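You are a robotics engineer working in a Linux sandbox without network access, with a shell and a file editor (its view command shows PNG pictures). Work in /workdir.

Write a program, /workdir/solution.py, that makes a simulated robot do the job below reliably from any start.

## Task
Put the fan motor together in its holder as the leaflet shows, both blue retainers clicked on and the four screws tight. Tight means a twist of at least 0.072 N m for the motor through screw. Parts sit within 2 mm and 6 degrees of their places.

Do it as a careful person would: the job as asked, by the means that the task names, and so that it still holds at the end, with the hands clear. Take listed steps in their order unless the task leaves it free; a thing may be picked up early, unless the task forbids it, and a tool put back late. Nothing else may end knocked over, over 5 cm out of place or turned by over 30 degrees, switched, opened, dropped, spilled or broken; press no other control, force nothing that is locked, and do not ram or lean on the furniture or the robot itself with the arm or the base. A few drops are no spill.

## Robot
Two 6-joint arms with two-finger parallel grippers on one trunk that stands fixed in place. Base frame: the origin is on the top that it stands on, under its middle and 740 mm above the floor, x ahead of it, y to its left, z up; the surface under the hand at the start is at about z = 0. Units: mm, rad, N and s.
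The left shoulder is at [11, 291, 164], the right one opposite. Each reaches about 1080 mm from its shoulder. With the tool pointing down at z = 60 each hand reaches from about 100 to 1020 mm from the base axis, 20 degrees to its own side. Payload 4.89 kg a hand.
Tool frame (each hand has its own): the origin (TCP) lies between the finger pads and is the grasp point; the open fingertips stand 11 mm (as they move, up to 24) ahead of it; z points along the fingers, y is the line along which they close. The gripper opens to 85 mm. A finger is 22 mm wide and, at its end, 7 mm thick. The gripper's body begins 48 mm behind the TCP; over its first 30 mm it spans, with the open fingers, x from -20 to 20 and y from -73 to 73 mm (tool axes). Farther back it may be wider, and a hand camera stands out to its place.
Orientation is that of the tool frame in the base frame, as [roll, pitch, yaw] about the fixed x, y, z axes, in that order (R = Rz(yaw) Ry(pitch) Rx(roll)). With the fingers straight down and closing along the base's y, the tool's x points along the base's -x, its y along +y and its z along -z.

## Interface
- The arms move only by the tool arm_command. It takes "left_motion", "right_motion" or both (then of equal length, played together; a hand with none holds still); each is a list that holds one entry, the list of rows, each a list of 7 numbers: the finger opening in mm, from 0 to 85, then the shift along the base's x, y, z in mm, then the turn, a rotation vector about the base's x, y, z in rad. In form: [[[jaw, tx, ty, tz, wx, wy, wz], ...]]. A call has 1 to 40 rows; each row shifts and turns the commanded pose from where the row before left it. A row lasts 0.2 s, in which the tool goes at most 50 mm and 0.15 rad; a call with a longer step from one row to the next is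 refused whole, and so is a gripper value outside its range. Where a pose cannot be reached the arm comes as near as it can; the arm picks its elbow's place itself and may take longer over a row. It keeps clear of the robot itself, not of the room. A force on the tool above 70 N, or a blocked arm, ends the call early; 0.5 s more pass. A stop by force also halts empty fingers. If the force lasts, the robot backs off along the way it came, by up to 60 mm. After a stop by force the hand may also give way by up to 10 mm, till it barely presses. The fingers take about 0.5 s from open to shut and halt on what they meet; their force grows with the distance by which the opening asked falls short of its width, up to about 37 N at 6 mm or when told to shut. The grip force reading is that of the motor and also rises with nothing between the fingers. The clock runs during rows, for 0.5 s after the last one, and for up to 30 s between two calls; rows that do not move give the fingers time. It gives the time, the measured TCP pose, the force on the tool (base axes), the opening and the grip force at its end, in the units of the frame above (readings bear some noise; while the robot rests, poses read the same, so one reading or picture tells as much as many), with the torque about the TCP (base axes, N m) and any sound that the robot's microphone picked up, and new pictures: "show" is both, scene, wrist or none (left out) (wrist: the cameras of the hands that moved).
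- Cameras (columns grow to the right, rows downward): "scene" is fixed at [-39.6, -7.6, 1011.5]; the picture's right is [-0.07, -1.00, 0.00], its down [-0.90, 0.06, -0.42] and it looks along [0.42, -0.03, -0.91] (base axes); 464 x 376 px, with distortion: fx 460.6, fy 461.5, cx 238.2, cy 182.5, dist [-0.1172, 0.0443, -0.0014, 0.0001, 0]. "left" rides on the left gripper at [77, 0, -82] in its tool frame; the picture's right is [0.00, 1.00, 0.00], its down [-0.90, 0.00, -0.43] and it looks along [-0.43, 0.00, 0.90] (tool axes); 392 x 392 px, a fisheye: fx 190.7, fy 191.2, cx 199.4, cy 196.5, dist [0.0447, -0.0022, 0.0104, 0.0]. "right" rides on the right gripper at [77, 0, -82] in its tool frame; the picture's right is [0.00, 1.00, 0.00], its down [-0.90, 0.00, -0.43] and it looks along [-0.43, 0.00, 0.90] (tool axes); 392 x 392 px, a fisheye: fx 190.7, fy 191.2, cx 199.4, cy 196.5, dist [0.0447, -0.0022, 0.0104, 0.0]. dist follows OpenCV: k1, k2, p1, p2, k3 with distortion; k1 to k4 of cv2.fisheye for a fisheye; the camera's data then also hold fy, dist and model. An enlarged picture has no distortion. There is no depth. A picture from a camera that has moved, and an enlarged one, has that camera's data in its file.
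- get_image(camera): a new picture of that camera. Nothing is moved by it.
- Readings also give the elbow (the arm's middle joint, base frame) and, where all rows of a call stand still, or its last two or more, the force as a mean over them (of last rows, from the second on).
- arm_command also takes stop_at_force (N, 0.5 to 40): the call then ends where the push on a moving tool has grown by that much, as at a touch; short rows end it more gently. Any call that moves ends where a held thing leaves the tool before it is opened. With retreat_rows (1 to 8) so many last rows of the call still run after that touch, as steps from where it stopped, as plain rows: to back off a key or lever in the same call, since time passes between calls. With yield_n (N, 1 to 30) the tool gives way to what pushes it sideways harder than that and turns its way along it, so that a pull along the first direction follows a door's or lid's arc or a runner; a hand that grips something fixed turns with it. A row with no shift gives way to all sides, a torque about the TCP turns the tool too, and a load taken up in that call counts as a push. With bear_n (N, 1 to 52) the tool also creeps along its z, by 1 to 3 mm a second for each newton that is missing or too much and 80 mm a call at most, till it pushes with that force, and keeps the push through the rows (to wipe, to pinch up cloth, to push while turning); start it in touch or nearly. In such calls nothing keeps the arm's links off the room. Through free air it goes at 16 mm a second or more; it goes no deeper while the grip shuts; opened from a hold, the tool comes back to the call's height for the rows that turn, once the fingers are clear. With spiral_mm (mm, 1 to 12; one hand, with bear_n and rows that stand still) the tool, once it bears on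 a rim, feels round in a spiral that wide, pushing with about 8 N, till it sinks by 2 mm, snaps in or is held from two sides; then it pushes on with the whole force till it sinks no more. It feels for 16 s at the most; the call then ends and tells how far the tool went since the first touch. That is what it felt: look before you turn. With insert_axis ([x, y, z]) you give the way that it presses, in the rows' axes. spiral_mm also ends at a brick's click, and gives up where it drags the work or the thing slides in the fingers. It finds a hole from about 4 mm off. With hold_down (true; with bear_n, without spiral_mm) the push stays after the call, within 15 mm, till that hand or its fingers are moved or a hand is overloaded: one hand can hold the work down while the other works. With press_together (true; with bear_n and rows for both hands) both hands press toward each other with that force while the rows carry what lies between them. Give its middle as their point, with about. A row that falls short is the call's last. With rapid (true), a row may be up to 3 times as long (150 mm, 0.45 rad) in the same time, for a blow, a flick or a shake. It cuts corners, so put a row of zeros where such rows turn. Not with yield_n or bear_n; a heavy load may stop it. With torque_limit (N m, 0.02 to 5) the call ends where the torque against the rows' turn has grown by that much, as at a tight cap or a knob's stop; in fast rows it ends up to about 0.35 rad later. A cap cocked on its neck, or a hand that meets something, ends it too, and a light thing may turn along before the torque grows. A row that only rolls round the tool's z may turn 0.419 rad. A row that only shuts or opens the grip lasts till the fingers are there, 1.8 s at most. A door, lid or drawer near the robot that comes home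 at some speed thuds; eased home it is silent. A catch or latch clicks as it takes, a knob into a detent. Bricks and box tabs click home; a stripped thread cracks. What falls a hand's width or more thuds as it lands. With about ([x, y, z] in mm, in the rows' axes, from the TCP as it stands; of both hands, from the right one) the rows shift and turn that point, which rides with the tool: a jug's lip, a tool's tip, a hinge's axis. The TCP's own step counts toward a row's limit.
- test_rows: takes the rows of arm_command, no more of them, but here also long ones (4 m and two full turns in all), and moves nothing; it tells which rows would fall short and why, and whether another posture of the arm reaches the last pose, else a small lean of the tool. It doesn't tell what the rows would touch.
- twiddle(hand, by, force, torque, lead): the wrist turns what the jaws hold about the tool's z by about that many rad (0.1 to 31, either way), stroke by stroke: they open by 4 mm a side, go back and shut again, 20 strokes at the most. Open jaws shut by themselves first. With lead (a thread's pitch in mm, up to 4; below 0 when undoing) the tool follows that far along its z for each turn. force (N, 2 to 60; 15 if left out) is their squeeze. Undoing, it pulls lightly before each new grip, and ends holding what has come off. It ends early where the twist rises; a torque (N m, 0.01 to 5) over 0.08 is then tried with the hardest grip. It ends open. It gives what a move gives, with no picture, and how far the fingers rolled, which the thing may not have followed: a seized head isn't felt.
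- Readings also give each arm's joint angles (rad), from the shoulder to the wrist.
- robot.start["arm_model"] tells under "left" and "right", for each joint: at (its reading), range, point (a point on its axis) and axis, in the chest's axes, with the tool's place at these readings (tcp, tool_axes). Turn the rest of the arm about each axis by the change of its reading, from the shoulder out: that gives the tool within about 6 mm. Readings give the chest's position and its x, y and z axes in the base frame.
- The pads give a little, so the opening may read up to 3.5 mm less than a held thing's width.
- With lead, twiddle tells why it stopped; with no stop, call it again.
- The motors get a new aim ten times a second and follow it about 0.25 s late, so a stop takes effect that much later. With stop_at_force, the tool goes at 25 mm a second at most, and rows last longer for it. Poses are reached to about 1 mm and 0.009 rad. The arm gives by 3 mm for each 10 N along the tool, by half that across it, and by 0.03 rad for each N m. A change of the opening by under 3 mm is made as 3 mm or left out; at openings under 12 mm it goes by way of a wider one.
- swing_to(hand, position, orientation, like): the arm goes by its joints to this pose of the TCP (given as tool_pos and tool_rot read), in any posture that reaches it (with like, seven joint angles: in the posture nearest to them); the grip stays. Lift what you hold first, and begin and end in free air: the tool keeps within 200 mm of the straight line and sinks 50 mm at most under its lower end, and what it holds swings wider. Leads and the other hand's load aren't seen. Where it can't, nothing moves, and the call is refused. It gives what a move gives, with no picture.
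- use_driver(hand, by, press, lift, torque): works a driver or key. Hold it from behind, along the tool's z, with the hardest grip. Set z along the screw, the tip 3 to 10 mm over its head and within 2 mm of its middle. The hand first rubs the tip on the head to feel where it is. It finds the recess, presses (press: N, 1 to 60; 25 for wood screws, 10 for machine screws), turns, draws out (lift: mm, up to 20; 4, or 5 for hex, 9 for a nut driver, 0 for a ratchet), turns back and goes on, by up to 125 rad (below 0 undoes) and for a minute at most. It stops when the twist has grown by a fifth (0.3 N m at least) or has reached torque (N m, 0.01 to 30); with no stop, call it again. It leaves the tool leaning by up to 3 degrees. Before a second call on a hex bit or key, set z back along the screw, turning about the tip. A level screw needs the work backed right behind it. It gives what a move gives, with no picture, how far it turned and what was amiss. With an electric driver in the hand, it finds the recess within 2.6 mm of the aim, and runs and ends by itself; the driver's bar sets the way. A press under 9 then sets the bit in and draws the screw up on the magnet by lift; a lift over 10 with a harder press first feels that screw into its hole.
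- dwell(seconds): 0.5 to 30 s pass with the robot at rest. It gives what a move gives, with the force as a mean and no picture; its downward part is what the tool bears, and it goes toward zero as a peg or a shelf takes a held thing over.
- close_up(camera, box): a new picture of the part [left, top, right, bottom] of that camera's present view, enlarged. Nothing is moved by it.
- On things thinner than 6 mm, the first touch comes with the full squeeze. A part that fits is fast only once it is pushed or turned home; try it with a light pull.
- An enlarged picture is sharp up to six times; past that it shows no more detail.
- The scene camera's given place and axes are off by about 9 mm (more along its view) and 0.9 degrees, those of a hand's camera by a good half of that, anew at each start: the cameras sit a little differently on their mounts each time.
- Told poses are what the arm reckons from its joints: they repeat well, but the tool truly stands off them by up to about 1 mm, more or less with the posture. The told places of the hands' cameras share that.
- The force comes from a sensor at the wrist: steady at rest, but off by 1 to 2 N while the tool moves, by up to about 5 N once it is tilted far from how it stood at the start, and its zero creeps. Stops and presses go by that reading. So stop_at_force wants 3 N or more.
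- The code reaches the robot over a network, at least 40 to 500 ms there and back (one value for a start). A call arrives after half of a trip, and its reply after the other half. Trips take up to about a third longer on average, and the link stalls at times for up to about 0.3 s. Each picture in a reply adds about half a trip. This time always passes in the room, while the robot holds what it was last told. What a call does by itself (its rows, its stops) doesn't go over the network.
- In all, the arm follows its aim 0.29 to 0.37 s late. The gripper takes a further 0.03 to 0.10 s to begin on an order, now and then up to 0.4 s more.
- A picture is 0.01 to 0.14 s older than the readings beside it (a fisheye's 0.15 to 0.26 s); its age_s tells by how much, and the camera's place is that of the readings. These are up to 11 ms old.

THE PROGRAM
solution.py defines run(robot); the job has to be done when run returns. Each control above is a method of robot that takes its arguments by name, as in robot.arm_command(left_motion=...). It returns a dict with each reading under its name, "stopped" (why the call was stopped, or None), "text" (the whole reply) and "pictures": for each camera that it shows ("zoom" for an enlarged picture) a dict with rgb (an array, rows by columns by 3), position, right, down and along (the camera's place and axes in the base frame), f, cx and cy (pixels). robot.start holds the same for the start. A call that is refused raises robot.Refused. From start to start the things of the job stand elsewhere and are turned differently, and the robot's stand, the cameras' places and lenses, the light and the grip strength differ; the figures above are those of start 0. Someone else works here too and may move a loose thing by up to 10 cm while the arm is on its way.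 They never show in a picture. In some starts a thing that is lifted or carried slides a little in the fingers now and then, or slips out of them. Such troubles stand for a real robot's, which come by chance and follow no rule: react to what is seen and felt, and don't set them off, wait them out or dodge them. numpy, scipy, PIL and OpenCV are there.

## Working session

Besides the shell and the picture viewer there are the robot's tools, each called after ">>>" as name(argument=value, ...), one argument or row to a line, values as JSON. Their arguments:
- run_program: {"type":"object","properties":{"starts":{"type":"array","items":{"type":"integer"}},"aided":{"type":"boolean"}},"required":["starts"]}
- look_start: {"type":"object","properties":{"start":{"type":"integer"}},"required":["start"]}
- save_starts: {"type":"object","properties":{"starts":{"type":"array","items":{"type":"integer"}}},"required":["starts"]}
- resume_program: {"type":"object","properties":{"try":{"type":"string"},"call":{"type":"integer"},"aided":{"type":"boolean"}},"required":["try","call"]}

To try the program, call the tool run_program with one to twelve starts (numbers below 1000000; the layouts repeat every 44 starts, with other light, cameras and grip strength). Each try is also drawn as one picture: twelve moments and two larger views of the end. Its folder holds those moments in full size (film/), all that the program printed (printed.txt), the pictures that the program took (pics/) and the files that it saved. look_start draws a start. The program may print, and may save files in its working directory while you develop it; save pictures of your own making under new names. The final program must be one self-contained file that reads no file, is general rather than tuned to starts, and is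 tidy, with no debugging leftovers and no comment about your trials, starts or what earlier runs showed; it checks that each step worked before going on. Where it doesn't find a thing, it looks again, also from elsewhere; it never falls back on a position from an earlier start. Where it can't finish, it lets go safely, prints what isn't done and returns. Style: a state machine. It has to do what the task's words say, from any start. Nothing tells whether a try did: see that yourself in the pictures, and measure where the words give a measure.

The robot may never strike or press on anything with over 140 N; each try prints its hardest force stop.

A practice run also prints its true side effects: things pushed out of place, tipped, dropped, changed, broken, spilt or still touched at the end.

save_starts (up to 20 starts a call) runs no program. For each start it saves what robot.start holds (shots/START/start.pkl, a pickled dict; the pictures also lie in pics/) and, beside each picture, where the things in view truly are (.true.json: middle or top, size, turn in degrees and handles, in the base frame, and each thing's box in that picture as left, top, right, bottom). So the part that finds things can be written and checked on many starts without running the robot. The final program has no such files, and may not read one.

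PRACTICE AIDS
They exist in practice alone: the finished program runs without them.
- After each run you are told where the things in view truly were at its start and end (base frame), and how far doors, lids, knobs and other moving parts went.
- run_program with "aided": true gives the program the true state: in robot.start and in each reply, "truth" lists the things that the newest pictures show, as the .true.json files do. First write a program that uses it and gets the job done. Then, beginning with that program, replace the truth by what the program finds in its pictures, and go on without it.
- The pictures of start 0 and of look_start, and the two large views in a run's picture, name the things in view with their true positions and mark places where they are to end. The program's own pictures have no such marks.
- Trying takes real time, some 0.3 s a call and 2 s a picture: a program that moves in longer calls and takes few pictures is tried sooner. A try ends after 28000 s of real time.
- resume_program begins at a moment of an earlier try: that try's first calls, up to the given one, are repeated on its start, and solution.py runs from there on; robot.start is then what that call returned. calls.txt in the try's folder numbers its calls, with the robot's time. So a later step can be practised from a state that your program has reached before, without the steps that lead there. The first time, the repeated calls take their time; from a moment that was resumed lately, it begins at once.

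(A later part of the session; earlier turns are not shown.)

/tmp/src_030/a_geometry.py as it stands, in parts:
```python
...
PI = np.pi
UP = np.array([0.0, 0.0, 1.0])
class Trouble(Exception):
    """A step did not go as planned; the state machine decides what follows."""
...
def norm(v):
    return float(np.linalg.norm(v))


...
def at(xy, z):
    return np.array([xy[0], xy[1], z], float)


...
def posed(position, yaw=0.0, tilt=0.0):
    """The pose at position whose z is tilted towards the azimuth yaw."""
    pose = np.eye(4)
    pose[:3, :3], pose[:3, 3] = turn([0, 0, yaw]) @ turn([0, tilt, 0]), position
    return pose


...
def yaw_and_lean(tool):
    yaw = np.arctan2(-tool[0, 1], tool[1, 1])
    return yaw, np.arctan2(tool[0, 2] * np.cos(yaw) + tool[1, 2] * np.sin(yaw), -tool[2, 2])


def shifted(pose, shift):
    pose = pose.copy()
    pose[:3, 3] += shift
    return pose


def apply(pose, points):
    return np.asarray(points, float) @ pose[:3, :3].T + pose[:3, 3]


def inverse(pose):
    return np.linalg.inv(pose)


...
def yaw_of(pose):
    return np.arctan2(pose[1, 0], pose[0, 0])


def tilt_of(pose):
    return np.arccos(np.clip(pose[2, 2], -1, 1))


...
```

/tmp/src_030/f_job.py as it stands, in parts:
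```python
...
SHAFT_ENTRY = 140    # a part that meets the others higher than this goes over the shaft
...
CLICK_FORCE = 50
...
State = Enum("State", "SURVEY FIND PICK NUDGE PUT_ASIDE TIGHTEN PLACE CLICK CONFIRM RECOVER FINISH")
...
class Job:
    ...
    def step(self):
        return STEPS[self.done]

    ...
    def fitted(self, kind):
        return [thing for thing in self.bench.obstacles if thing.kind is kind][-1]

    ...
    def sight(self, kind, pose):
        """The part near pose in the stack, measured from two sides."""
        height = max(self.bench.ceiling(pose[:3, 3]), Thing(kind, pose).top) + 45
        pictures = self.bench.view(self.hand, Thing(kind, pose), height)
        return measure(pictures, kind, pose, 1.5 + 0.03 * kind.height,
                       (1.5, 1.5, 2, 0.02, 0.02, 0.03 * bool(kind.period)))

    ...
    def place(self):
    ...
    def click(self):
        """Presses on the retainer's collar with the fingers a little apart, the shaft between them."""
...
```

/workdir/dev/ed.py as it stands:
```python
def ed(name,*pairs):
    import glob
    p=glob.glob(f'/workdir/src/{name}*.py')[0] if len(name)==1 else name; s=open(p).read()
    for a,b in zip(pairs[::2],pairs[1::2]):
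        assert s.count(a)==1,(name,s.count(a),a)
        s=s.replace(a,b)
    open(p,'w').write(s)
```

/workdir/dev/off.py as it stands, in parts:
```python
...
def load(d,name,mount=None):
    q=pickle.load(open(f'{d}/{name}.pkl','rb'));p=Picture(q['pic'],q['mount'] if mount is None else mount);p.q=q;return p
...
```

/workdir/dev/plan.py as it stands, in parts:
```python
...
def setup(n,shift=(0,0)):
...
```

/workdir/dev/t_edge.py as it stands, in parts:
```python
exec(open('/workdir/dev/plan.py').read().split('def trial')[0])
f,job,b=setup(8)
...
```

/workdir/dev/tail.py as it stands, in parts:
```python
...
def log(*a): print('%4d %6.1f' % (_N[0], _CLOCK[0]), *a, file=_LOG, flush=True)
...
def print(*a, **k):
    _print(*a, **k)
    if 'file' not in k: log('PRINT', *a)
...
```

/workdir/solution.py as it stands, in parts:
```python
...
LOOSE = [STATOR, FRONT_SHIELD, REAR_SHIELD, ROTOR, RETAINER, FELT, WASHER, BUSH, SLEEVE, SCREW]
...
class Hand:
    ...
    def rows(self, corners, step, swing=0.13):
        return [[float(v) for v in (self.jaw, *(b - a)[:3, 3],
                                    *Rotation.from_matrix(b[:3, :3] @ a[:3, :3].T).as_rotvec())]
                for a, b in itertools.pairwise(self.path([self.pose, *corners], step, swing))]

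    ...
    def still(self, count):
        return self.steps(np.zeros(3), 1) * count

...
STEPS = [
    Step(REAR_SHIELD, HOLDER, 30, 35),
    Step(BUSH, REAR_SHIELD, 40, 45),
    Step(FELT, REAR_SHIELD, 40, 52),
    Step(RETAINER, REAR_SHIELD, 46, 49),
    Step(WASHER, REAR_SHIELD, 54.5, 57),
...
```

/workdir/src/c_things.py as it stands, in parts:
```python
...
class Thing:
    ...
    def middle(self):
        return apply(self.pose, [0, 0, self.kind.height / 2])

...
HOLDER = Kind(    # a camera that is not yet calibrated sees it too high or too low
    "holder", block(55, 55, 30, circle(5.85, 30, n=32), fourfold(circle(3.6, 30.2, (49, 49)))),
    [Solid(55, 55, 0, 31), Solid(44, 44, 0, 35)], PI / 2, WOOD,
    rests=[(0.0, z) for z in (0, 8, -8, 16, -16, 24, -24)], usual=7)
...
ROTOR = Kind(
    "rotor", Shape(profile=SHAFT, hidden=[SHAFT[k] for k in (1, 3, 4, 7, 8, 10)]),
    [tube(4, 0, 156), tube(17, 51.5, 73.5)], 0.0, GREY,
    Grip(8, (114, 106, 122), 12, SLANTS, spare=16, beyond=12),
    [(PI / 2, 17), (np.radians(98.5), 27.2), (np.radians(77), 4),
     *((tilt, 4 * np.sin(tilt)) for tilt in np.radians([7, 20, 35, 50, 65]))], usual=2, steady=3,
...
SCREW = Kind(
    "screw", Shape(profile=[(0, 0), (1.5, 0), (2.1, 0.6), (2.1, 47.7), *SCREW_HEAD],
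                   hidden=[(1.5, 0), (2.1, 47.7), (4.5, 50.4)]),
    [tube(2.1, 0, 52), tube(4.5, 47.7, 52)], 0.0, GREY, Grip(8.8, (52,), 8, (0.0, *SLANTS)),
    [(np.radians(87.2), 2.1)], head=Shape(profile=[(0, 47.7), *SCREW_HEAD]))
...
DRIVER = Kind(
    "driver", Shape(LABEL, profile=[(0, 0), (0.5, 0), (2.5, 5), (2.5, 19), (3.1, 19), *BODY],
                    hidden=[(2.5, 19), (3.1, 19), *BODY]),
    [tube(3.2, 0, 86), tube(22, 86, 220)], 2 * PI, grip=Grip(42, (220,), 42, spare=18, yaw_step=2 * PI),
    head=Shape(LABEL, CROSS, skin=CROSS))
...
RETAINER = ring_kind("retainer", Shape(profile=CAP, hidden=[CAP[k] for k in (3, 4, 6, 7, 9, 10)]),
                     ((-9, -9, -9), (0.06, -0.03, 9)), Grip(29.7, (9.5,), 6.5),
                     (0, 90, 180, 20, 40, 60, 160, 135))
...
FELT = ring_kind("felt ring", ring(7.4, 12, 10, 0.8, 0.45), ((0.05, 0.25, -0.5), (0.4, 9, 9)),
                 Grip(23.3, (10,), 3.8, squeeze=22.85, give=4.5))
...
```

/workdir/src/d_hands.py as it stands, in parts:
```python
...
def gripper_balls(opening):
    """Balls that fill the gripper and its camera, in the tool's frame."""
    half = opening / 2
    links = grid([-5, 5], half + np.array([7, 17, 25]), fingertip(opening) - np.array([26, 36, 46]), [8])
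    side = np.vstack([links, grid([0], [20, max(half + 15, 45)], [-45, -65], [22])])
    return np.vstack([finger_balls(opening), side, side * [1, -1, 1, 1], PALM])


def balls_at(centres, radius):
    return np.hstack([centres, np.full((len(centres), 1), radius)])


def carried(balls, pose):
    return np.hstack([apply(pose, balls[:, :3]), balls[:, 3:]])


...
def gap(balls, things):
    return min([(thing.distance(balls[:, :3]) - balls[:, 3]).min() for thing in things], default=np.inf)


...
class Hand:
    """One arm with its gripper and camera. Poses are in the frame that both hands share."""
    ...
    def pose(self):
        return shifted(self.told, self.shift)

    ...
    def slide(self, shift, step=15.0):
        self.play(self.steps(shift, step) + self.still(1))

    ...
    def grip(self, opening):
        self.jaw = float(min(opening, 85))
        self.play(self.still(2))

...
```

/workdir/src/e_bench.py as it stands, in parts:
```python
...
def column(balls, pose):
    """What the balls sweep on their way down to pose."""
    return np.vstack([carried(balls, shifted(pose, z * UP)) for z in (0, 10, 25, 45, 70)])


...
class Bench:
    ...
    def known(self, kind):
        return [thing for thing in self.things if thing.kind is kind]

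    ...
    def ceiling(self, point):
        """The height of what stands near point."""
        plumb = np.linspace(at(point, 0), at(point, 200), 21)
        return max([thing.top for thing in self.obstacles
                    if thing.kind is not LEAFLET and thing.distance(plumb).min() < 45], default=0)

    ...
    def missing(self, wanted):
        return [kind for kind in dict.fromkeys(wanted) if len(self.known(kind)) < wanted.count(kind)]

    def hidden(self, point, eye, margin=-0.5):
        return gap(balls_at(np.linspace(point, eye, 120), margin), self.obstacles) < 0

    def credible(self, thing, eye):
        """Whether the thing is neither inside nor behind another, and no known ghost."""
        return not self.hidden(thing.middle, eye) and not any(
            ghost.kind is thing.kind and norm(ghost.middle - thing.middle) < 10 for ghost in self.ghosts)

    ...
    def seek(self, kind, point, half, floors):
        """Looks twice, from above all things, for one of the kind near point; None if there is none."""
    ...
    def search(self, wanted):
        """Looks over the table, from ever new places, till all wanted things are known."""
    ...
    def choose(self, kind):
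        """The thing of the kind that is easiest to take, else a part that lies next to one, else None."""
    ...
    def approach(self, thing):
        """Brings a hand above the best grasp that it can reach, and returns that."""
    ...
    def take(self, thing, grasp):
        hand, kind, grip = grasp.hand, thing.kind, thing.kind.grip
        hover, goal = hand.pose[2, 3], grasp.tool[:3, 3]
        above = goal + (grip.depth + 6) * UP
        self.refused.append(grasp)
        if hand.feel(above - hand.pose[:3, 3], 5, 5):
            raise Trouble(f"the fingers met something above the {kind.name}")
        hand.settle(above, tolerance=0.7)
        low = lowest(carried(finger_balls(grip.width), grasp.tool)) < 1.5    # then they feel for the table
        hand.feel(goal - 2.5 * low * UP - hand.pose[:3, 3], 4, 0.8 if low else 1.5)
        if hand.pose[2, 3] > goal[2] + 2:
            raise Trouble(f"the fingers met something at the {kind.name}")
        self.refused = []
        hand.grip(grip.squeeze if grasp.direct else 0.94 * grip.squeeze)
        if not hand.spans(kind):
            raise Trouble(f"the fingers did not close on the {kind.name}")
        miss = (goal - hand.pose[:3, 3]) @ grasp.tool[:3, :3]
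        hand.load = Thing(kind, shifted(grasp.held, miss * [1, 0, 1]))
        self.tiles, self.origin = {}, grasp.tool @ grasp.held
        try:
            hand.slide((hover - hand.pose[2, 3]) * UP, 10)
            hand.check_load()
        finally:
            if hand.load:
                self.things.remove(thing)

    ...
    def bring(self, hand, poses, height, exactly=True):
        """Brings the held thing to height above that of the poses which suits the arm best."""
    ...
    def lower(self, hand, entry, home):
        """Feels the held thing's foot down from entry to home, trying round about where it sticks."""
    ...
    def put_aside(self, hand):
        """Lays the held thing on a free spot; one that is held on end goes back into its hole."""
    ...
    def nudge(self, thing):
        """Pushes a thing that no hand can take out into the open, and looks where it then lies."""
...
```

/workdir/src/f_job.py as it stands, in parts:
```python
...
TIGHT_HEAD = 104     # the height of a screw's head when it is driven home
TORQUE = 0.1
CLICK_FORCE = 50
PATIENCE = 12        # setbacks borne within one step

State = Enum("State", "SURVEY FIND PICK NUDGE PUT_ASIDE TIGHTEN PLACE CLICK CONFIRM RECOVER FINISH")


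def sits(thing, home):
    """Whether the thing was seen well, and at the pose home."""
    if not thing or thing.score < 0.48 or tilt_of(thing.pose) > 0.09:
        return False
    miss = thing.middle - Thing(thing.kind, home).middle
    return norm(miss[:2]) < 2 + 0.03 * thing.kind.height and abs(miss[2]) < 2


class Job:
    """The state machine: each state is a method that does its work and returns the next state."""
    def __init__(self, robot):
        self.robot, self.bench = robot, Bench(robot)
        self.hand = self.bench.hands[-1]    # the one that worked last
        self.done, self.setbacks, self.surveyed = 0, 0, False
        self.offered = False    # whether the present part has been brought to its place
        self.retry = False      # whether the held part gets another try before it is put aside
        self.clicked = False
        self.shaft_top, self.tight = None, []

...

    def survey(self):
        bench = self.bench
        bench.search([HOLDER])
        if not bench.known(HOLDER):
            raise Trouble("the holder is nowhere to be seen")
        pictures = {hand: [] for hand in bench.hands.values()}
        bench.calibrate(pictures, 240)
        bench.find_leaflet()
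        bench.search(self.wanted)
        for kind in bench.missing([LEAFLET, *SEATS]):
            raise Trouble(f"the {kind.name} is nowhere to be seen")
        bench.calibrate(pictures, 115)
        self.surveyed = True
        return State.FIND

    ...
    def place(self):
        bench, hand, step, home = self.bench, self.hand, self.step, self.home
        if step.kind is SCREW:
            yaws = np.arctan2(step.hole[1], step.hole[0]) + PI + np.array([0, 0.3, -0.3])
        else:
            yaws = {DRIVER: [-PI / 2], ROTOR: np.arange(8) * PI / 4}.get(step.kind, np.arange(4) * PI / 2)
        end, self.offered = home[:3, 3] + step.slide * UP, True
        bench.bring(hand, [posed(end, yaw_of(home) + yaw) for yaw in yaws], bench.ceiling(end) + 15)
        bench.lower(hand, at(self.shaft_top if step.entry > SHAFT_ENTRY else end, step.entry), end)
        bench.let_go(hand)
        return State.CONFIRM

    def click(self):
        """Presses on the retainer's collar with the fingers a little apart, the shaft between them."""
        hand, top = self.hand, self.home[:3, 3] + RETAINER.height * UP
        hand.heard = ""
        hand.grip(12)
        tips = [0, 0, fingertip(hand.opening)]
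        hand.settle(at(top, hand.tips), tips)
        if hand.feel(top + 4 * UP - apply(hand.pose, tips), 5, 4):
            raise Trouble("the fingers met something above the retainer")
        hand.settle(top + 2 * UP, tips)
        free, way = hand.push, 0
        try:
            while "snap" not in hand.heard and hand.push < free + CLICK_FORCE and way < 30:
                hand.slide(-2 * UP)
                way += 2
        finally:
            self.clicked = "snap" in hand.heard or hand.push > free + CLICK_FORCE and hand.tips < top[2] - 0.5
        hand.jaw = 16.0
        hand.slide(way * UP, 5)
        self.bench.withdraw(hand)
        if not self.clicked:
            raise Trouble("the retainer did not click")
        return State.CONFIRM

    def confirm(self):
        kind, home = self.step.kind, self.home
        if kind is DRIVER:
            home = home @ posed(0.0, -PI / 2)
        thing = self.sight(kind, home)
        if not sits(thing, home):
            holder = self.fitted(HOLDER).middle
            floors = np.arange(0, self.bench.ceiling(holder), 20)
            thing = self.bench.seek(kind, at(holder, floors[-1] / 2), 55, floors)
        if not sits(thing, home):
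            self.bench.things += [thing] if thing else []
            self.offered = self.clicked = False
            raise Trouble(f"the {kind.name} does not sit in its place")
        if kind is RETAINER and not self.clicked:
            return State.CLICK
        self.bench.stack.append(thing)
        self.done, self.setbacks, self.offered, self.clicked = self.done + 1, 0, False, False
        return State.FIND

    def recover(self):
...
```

```bash
cd /workdir && cat > /tmp/e4.py <<'EOF'
exec(open('/workdir/dev/ed.py').read())
ed('e',
'''        return gap(balls_at(np.linspace(point, eye, 120), margin), self.obstacles) < 0
''','''        return gap(balls_at(np.linspace(point, eye, 120), margin), self.obstacles + self.room) < 0
''',
'''        """Whether the thing is neither inside nor behind another, and no known ghost."""
        return not self.hidden(thing.middle, eye) and not any(
''','''        """Whether the thing is no known ghost, and neither inside nor behind another thing.
        On the motor's axis parts do sit round one another."""
        threaded = self.stack and thing.bottom > 33 and norm((thing.middle - self.stack[0].middle)[:2]) < 8
        return (threaded or not self.hidden(thing.middle, eye)) and not any(
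''')
ed('f',
'''CLICK_FORCE = 50
''','''PRESSES = {FELT: (17.5, 6), RETAINER: (12, 50)}    # the fingers' opening and their force
''',
'PLACE CLICK CONFIRM','PLACE PRESS CONFIRM',
'''def sits(thing, home):
    """Whether the thing was seen well, and at the pose home."""
    if not thing or thing.score < 0.48 or tilt_of(thing.pose) > 0.09:
        return False
    miss = thing.middle - Thing(thing.kind, home).middle
    return norm(miss[:2]) < 2 + 0.03 * thing.kind.height and abs(miss[2]) < 2


''','',
'''        self.clicked = False
        self.shaft_top''','''        self.unpressed = None   # the ring that lies on its seat and waits to be pressed home
        self.pressed = False
        self.shaft_top''',
'''    def survey(self):
''','''    def sits(self, thing, score=0.48):
        """Whether the thing was seen that well, and in the present step's place. The shaft has
        some play, and what is yet to be pressed or screwed down may stand higher."""
        if not thing or thing.score < score or tilt_of(thing.pose) > 0.09:
            return False
        kind, miss = thing.kind, thing.middle - Thing(thing.kind, self.home).middle
        aside = 2 + 0.03 * kind.height + (self.step.entry > SHAFT_ENTRY)
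        higher = 4 if kind is SCREW or kind in PRESSES and not self.pressed else 2
        return norm(miss[:2]) < aside and -2 < miss[2] < higher

    def survey(self):
''',
'''        if step.kind is SCREW:
            yaws = np.arctan2(step.hole[1], step.hole[0]) + PI + np.array([0, 0.3, -0.3])
        else:
            yaws = {DRIVER: [-PI / 2], ROTOR: np.arange(8) * PI / 4}.get(step.kind, np.arange(4) * PI / 2)
        end, self.offered = home[:3, 3] + step.slide * UP, True
        bench.bring(hand, [posed(end, yaw_of(home) + yaw) for yaw in yaws], bench.ceiling(end) + 15)
        bench.lower(hand, at(self.shaft_top if step.entry > SHAFT_ENTRY else end, step.entry), end)
''','''        slanted = tilt_of(hand.load.pose) < PI - 0.3
        if slanted:
            yaws = np.arange(16) * PI / 8
        elif step.kind is SCREW:
            yaws = np.arctan2(step.hole[1], step.hole[0]) + PI + np.array([0, 0.3, -0.3])
        else:
            yaws = [-PI / 2] if step.kind is DRIVER else np.arange(4) * PI / 2
        end = home[:3, 3] + (SCREW_DROP if slanted and step.kind is SCREW else step.slide) * UP
        poses = [posed(end, yaw_of(home) + yaw) for yaw in yaws]
        if slanted:
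            opened = gripper_balls(step.kind.grip.width + step.kind.grip.spare)
            poses = [pose for pose in poses
                     if gap(column(opened, pose @ inverse(hand.load.pose)), bench.stack) > 0.5]
        self.offered = True
        bench.bring(hand, poses, bench.ceiling(end) + 15)
        bench.lower(hand, at(self.shaft_top if step.entry > SHAFT_ENTRY else end, step.entry), end)
''',
'''TORQUE = 0.1
''','''SCREW_DROP = 12      # leaning fingers can't take a screw all the way down
TORQUE = 0.1
''',
'''    def click(self):
        """Presses on the retainer's collar with the fingers a little apart, the shaft between them."""
        hand, top = self.hand, self.home[:3, 3] + RETAINER.height * UP
        hand.heard = ""
        hand.grip(12)
''','''    def press(self):
        """Presses on the ring with the fingers a little apart, the shaft between them."""
        hand, kind, top = self.hand, self.step.kind, at(self.home[:3, 3], self.unpressed.top)
        opening, force = PRESSES[kind]
        hand.heard = ""
        hand.grip(opening)
''',
'''            raise Trouble("the fingers met something above the retainer")
''','''            raise Trouble(f"the fingers met something above the {kind.name}")
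''',
'''hand.push < free + CLICK_FORCE and way < 30:''','''hand.push < free + force and way < 30:''',
'''            self.clicked = "snap" in hand.heard or hand.push > free + CLICK_FORCE and hand.tips < top[2] - 0.5
        hand.jaw = 16.0
''','''            borne = hand.push > free + force and (kind is FELT or hand.tips < self.step.foot + kind.height - 0.5)
            self.pressed = "snap" in hand.heard or borne
        hand.jaw = opening + 4.0
''',
'''        if not self.clicked:
            raise Trouble("the retainer did not click")
''','''        if not self.pressed:
            raise Trouble(f"the {kind.name} did not go home")
''',
'''        kind, home = self.step.kind, self.home
        if kind is DRIVER:
            home = home @ posed(0.0, -PI / 2)
        thing = self.sight(kind, home)
        if not sits(thing, home):
            holder = self.fitted(HOLDER).middle
            floors = np.arange(0, self.bench.ceiling(holder), 20)
            thing = self.bench.seek(kind, at(holder, floors[-1] / 2), 55, floors)
        if not sits(thing, home):
            self.bench.things += [thing] if thing else []
            self.offered = self.clicked = False
            raise Trouble(f"the {kind.name} does not sit in its place")
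        if kind is RETAINER and not self.clicked:
            return State.CLICK
        self.bench.stack.append(thing)
        self.done, self.setbacks, self.offered, self.clicked = self.done + 1, 0, False, False
        return State.FIND
''','''        """Looks for the part in its place, else round the holder, else all over the table.
        A faint sight of it in its place counts only if it is nowhere else."""
        bench, kind = self.bench, self.step.kind
        thing = sighted = self.sight(kind, self.home @ posed(0.0, -PI / 2 * (kind is DRIVER)))
        if not self.sits(thing):
            holder = self.fitted(HOLDER).middle
            floors = np.arange(0, bench.ceiling(holder), 20)
            thing = bench.seek(kind, at(holder, floors[-1] / 2), 55, floors)
        if not thing and self.sits(sighted, 0.38):
            bench.search(self.wanted)
            thing = sighted if kind in bench.missing(self.wanted) else None
        if not self.sits(thing, 0.38):
            bench.things += [thing] if thing else []
            self.offered = self.pressed = False
            raise Trouble(f"the {kind.name} does not sit in its place")
        if kind in PRESSES and not self.pressed:
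            self.unpressed = thing
            return State.PRESS
        bench.stack.append(thing)
        self.done, self.setbacks, self.offered, self.pressed = self.done + 1, 0, False, False
        return State.FIND
''')
EOF
python /tmp/e4.py; cat dev/plan.py
```

```text
exec(open('/workdir/dev/lab.py').read())
import copy
T=pickle.load(open('/workdir/dev/truth20.pkl','rb'))
class Fake:
    class Refused(Exception): pass
    def __init__(s,n):
        s.start=pickle.load(open(f'/workdir/shots/{n}/start.pkl','rb')); s.r={k:v for k,v in s.start.items() if k!='pictures'}; s.r['stopped']=None; s.n=0; s.rows=0; s.hold={}
    def test_rows(s,**k): return {'text':'ok'}
    def arm_command(s,left_motion=None,right_motion=None,**k):
        side='left' if left_motion else 'right'; r=s.r=dict(s.r); s.n+=1
        p=np.array(r[side+'_tool_pos'],float);R=Rotation.from_euler('xyz',r[side+'_tool_rot'])
        for row in (left_motion or right_motion)[0]:
            p=p+row[1:4];R=Rotation.from_rotvec(row[4:])*R; s.rows+=1
        r[side+'_tool_pos']=p;r[side+'_tool_rot']=R.as_euler('xyz');r[side+'_gripper_width']=max(row[0],s.hold.get(side,0));r[side+'_grip_force']=20
        return r
def true_thing(t):
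    k=NAME[t['name']];tilt=np.radians(t['tilt']);yaw=np.radians(t['yaw'])
    if t['tilt']<3: return Thing(k,posed(at(t['centre'],max(t['centre'][2]-k.height/2,0) if t['centre'][2]-k.height/2>2 else 0),yaw))
    p=posed([0,0,0],yaw-PI/2 if k is ROTOR else -PI/2,tilt);return Thing(k,shifted(p,np.array(t['centre'])-Thing(k,p).middle))
def setup(n,shift=(0,0)):
    f=Fake(n);job=Job(f);b=job.bench
    sc=[true_thing(t) for t in T[n] if t['name'] in NAME and NAME[t['name']] is not SCREW]
    screws=[t['centre'] for t in T[n] if NAME.get(t['name']) is SCREW]
    h=np.array([screws[0][0]-90,min((-75,-25,25,75),key=lambda y:sum(min(abs(c[1]-(y-210+o)) for o in (45,15,-15,-45)) for c in screws))])+shift
    for t in sc: t.pose=shifted(t.pose,at(shift,0))
    b.add(Thing(HOLDER,posed(at(h,0))))
    for k,o in ((SCREW_BLOCK,(90,-210)),(DRIVER_STAND,(100,-360)),(ROTOR_STAND,(85,245)),(BATTEN,(-15,-285))): b.add(Thing(k,posed(at(h+o,0))))
    b.things+=sc
    b.things.append(Thing(LEAFLET,posed(at(h+(219,0),0),0,np.radians(35))))
    return f,job,b

def trial(n,shift=(0,0)):
    f,job,b=setup(n,np.array(shift));notes=[];t0=time.time()
    h=b.known(HOLDER)[0]
    if any(shift) and any(gap(balls_at(t.middle[None],0),b.room)<t.kind.radius for t in b.things if t.kind.grip): return None
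    def check(hand): pass
    Hand.check_load=check
    try:
        for side,x,y,yaw in sum(ROUNDS,[]):
            b.hands[side].jaw=0.
            if not b.travel(b.hands[side],tool_pose([x,y,350],yaw)): notes.append(f'post{side,x,y}')
        for t in b.things:
            if t.kind.grip and t.kind not in (DRIVER,SCREW):
                x,y=np.clip(t.middle[:2],(280,-330),(450,330));hand=b.hands[1 if y>0 else -1]
                if sum(b.travel(hand,tool_pose([x+q,y+s,275],0)) for s in (-50,50) for q in (0,90))<2: notes.append(f'seek{x,y}')
        for job.done,step in enumerate(STEPS):
            for k in range(3):
                if not b.known(step.kind): notes.append('absent '+step.kind.name);break
                thing=b.choose(step.kind)
                if not thing:
                    thing=b.known(step.kind)[-1]; h0={s:q.pose for s,q in b.hands.items()}
                    b.seek=lambda kind,p,*a: (notes.append(f'NUDGE {kind.name} {thing.middle.round()} to {p.round()}'),Thing(kind,posed(at(p,0))))[1]
                    b.nudge(thing);continue
                g=b.approach(thing);hand=g.hand;hover=hand.pose[2,3];b.refused=[]
                hand.slide(g.tool[:3,3]-hand.pose[:3,3]);f.hold[hand.side]=thing.kind.grip.width;hand.grip(thing.kind.grip.squeeze)
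                hand.load=Thing(thing.kind,g.held);b.things.remove(thing);hand.slide((hover-hand.pose[2,3])*UP)
                off=(inverse(g.tool)@thing.pose)[:3,3]-g.held[:3,3]
                if not g.direct or abs(g.held[0,3])>5 and step.kind is not ROTOR or norm(off)>1.5: notes.append('%s%s x%.0f l%.0f %s%s'%('' if g.direct else 'IND ',thing.kind.name,apply(g.held,thing.kind.grip.heights[0]*UP)[0],np.degrees(yaw_and_lean(g.tool)[1]),hand.side[0],thing.middle[:2].round()))
                if g.direct and thing.kind is step.kind: break
                b.put_aside(hand);f.hold={}
            if not hand.load: b.stack.append(Thing(step.kind,job.home));continue
            if step.kind is DRIVER:
                for sc in [t for t in b.stack if t.kind is SCREW]:
                    b.bring(hand,[posed(apply(sc.pose,[0,0,52]),hand.coordinates(hand.pose)[3])],b.ceiling(sc.middle)+15)
            job.hand=hand;job.shaft_top=job.home[:3,3]
            b.lower=lambda hand,e,home: hand.slide(home-hand.foot)
            job.place();f.hold={};hand.grip(hand.jaw)
            home=job.home
            class P: pass
            hand.look=lambda *a: None
            b.view(hand,Thing(step.kind,home),max(b.ceiling(home[:3,3]),Thing(step.kind,home).top)+45)
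            b.stack.append(Thing(step.kind,home))
        for hand in b.hands.values():
            if not b.park(hand): notes.append('nopark')
    except Trouble as e: notes.append(f'TROUBLE {job.done} {e} at {thing.middle.round()}')
    return f'{n} {shift} h={h.middle[:2]} t={time.time()-t0:.0f} rows={f.rows} {notes}'
if __name__=='__main__':
    for a in sys.argv[1:]:
        v=[int(x) for x in a.split(',')]
        r=trial(v[0],tuple(v[1:]) or (0,0))
        if r: print(r,flush=True)
```

```bash
cd /workdir && cat > dev/t_screw.py <<'EOF'
exec(open('/workdir/dev/plan.py').read().split('def trial')[0])
Hand.check_load=lambda h:None
rng=np.random.default_rng(int(sys.argv[1]))
for it in range(int(sys.argv[2])):
    n=int(rng.integers(20));f,job,b=setup(n);k=int(rng.integers(4))
    for job.done in range(10+k):
        b.things.remove(b.known(job.step.kind)[0]);b.stack.append(Thing(job.step.kind,job.home))
    job.done=10+k
    for t in b.known(SCREW): b.things.remove(t)
    h=b.known(HOLDER)[0].middle
    while True:
        t=Thing(SCREW,posed(at(h[:2]+rng.uniform([-90,-260],[160,80]),2.1),rng.uniform(0,2*PI),np.radians(87.2)))
        if gap(balls_at(apply(t.pose,SCREW.points),0),b.obstacles+b.room)>0: break
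    b.things.append(t);notes=[];t0=time.time()
    try:
        for q in range(4):
            thing=b.choose(SCREW)
            if not thing:
                thing=b.known(SCREW)[-1]
                b.seek=lambda kind,p,*a: (notes.append(f'NUDGE {thing.middle.round()} to {p.round()}'),Thing(kind,shifted(thing.pose,p-thing.middle)))[1]
                b.nudge(thing);continue
            g=b.approach(thing);hand=g.hand;hover=hand.pose[2,3];b.refused=[]
            hand.slide(g.tool[:3,3]-hand.pose[:3,3]);f.hold[hand.side]=thing.kind.grip.width;hand.grip(thing.kind.grip.squeeze)
            hand.load=Thing(thing.kind,g.held);b.things.remove(thing);hand.slide((hover-hand.pose[2,3])*UP)
            notes.append('%s%s %s head%s l%.0f ang%.0f'%('' if g.direct else 'IND ',thing.kind.name,hand.side[0],apply(g.held,52*UP).round(1),np.degrees(yaw_and_lean(g.tool)[1]),180-np.degrees(tilt_of(g.held))))
            if g.direct and thing.kind is SCREW: break
            b.put_aside(hand);f.hold={}
        job.hand=hand
        def lower(hand,e,home):
            hand.slide(home-hand.foot);notes.append('placed y%.0f l%.0f gap %.1f'%(*np.degrees(yaw_and_lean(hand.pose)),gap(carried(gripper_balls(17.8),hand.pose),b.stack)))
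        b.lower=lower
        job.place()
    except Trouble as e: notes.append(f'TROUBLE {e}')
    print(n,k,(t.middle-h)[:2].round(),'a%.0f'%np.degrees(yaw_of(t.pose)),'t%.0f'%(time.time()-t0),notes,flush=True)
EOF
export OMP_NUM_THREADS=1; (python dev/t_screw.py 1 24 > /tmp/o1 2>&1 & python dev/plan.py 0 3 6 9 12 15 18 > /tmp/o2 2>&1; wait); cut -c1-260 /tmp/o1 /tmp/o2
```

```text
9 2 [ 172. -219.] a-18 t3 ['IND screw l head[ 0.   0.  20.5] l0 ang87', 'screw l head[-9.1  0.  20.6] l-27 ang60', 'placed y-23 l60 gap 1.7']
4 1 [  48. -277.] a-89 t5 ['TROUBLE neither hand can get at the screw']
16 2 [   2. -200.] a145 t1 ['screw r head[-9.1  0.  20.6] l-27 ang60', 'placed y45 l60 gap 1.6']
18 0 [57. 67.] a-14 t1 ['screw l head[-9.1  0.  20.6] l-27 ang60', 'placed y-113 l60 gap 1.7']
1 2 [  59. -144.] a58 t1 ['screw r head[-8.2  0.  21.1] l-42 ang45', 'placed y22 l45 gap 5.0']
6 3 [  20. -239.] a-136 t3 ['IND screw r head[ 1.7  0.  22.7] l15 ang102', 'screw r head[-9.1  0.  20.6] l-27 ang60', 'placed y113 l60 gap 1.7']
9 3 [88. 58.] a14 t1 ['screw l head[-9.1  0.  20.6] l-27 ang60', 'placed y-45 l60 gap 0.8']
14 2 [122. -32.] a94 t1 ['screw l head[-9.1  0.  20.6] l-27 ang60', 'placed y-0 l60 gap 1.6']
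6 3 [  38. -112.] a-89 t13 ['retainer r head[ -0.    0.  -25.3] l0 ang0', 'NUDGE [ 308. -187.    3.] to [ 342. -187.    3.]', 'IND screw r head[-8.3  0.  20.5] l0 ang87', 'screw r head[-9.1  0.  20.6] l-27 ang60', 'placed y-45 l60 gap 0.8']
1 0 [121. -53.] a-77 t1 ['screw l head[-9.1  0.  20.6] l-27 ang60', 'placed y-113 l60 gap 1.7']
17 0 [ 133. -182.] a29 t1 ['screw r head[-10.2   0.   20.1] l-27 ang60', 'placed y-113 l60 gap 0.7']
4 3 [100.  43.] a170 t3 ['IND screw r head[ 1.7  0.  22.7] l15 ang102', 'screw l head[-9.1  0.  20.6] l-27 ang60', 'placed y-45 l60 gap 0.8']
12 1 [-93. -66.] a-101 t1 ['screw l head[-9.1  0.  20.6] l-27 ang60', 'placed y-45 l60 gap 1.6']
8 3 [ -36. -207.] a-130 t3 ['IND screw r head[ 1.7  0.  22.7] l15 ang102', 'screw r head[-9.1  0.  20.6] l-27 ang60', 'placed y90 l60 gap 1.6']
16 3 [ 112. -130.] a-148 t1 ['NUDGE [432. -55.   3.] to [468. -55.   3.]', 'screw l head[-10.2   0.   20.1] l-27 ang60', 'placed y113 l60 gap 0.7']
17 0 [90. 29.] a-62 t1 ['screw l head[-8.2  0.  21.1] l-42 ang45', 'placed y-67 l45 gap 5.0']
9 3 [   7. -232.] a94 t1 ['screw r head[-9.1  0.  20.6] l-27 ang60', 'placed y90 l60 gap 1.6']
11 1 [-82. -27.] a137 t1 ['screw r head[-9.1  0.  20.6] l-27 ang60', 'placed y90 l60 gap 1.6']
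0 2 [  -6. -161.] a26 t1 ['screw r head[-9.1  0.  20.6] l-27 ang60', 'placed y22 l60 gap 1.6']
17 1 [119.  -4.] a46 t1 ['screw l head[-9.1  0.  20.6] l-27 ang60', 'placed y-45 l60 gap 1.6']
2 1 [-16. -88.] a132 t4 ['NUDGE [ 304. -113.    3.] to [ 267. -129.    3.]', 'IND screw r head[ 1.1  0.  25.3] l30 ang117', 'screw r head[-9.1  0.  20.6] l-27 ang60', 'placed y113 l60 gap 1.6']
2 0 [ -49. -140.] a113 t1 ['screw r head[-9.1  0.  20.6] l-27 ang60', 'placed y45 l60 gap 0.8']
14 1 [ 86. -17.] a-145 t9 ['NUDGE [406.  58.   3.] to [425. 103.   3.]', 'IND screw l head[-8.3  0.  20.5] l0 ang87', 'screw l head[-9.1  0.  20.6] l-27 ang60', 'placed y-23 l60 gap 1.6']
6 3 [105. -78.] a28 t1 ['screw r head[-9.1  0.  20.6] l-27 ang60', 'placed y-45 l60 gap 0.8']
0 (0, 0) h=[320. -25.] t=73 rows=3288 ['IND retainer x-3 l-45 r[ 156. -300.]']
3 (0, 0) h=[270. -25.] t=140 rows=3819 ['IND sleeve x1 l15 r[85. 93.]', 'IND washer x-8 l-45 r[ 153. -318.]', 'IND bush x-3 l-45 r[ 194. -437.]']
6 (0, 0) h=[270. -75.] t=83 rows=3437 ['post(1, 400, 450)', 'IND retainer x0 l-45 r[ 169. -457.]']
9 (0, 0) h=[320. -25.] t=61 rows=3322 ['IND felt ring x-5 l-30 r[ 117. -239.]', 'absent retainer']
12 (0, 0) h=[320. -25.] t=68 rows=3521 ['IND washer x-9 l-30 r[ 166. -258.]']
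15 (0, 0) h=[270. -25.] t=72 rows=3453 ['IND front end shield x-1 l-15 r[ 71. 104.]']
18 (0, 0) h=[270.  75.] t=61 rows=3285 ['post(-1, 400, -450)']
```

```bash
cd /workdir && cat > dev/inject.py <<'EOF'


# ======================================================== development only: let things fall on purpose
_ODDS = {k: 0.2 for k in LOOSE}; _ODDS[SCREW] = 0.3
_PLAN = {}; _LEFT = [None]; _RNG = [None]
_play = Hand.play
def _faulty(hand, rows, **options):
    job = _JOB[0]
    if _RNG[0] is None: _RNG[0] = np.random.default_rng(int(np.asarray(job.robot.start['pictures']['scene']['rgb'], float).sum()) % 100000)
    if hand.load and job.done < len(STEPS) and hand.load.kind is job.step.kind and job.done not in _PLAN:
        r = _RNG[0]
        _PLAN[job.done] = r.random() < _ODDS.get(hand.load.kind, 0)
        _LEFT[0] = (int(r.integers(2, 6)) if r.random() < 0.3 else int(r.integers(6, 42))) if _PLAN[job.done] else None
    if not hand.load or options: _LEFT[0] = None
    if _LEFT[0] is None: return _play(hand, rows, **options)
    if _LEFT[0] >= len(rows):
        _LEFT[0] -= len(rows)
        return _play(hand, rows, **options)
    k, _LEFT[0], load = _LEFT[0], None, hand.load
    wide = min(load.kind.grip.width + 7, 85.0)
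    log('INJECT drop of', load.kind.name, 'at row', k)
    hand.load = None
    _play(hand, rows[:k] + [[wide, *r[1:]] for r in (rows[k:] + hand.still(3))[:3]] + [[wide, 0, 0, 0, 0, 0, 0]] + hand.still(2))
    log('INJECT dropped near', (hand.pose @ load.pose)[:3, 3])
    raise Trouble(f"the {load.kind.name} slipped out of the {hand.side} hand (injected)")
Hand.play = _faulty
EOF
cat > build.sh <<'EOF'
#!/bin/sh
cd /workdir
case "$1" in
final) cat src/[a-z]_*.py > solution.py;;
inject) cat src/[a-z]_*.py dev/tail.py dev/inject.py > solution.py;;
*) cat src/[a-z]_*.py dev/tail.py > solution.py;;
esac
python -m py_compile solution.py && wc -l solution.py
EOF
./build.sh inject
```

```text
1877 solution.py
```

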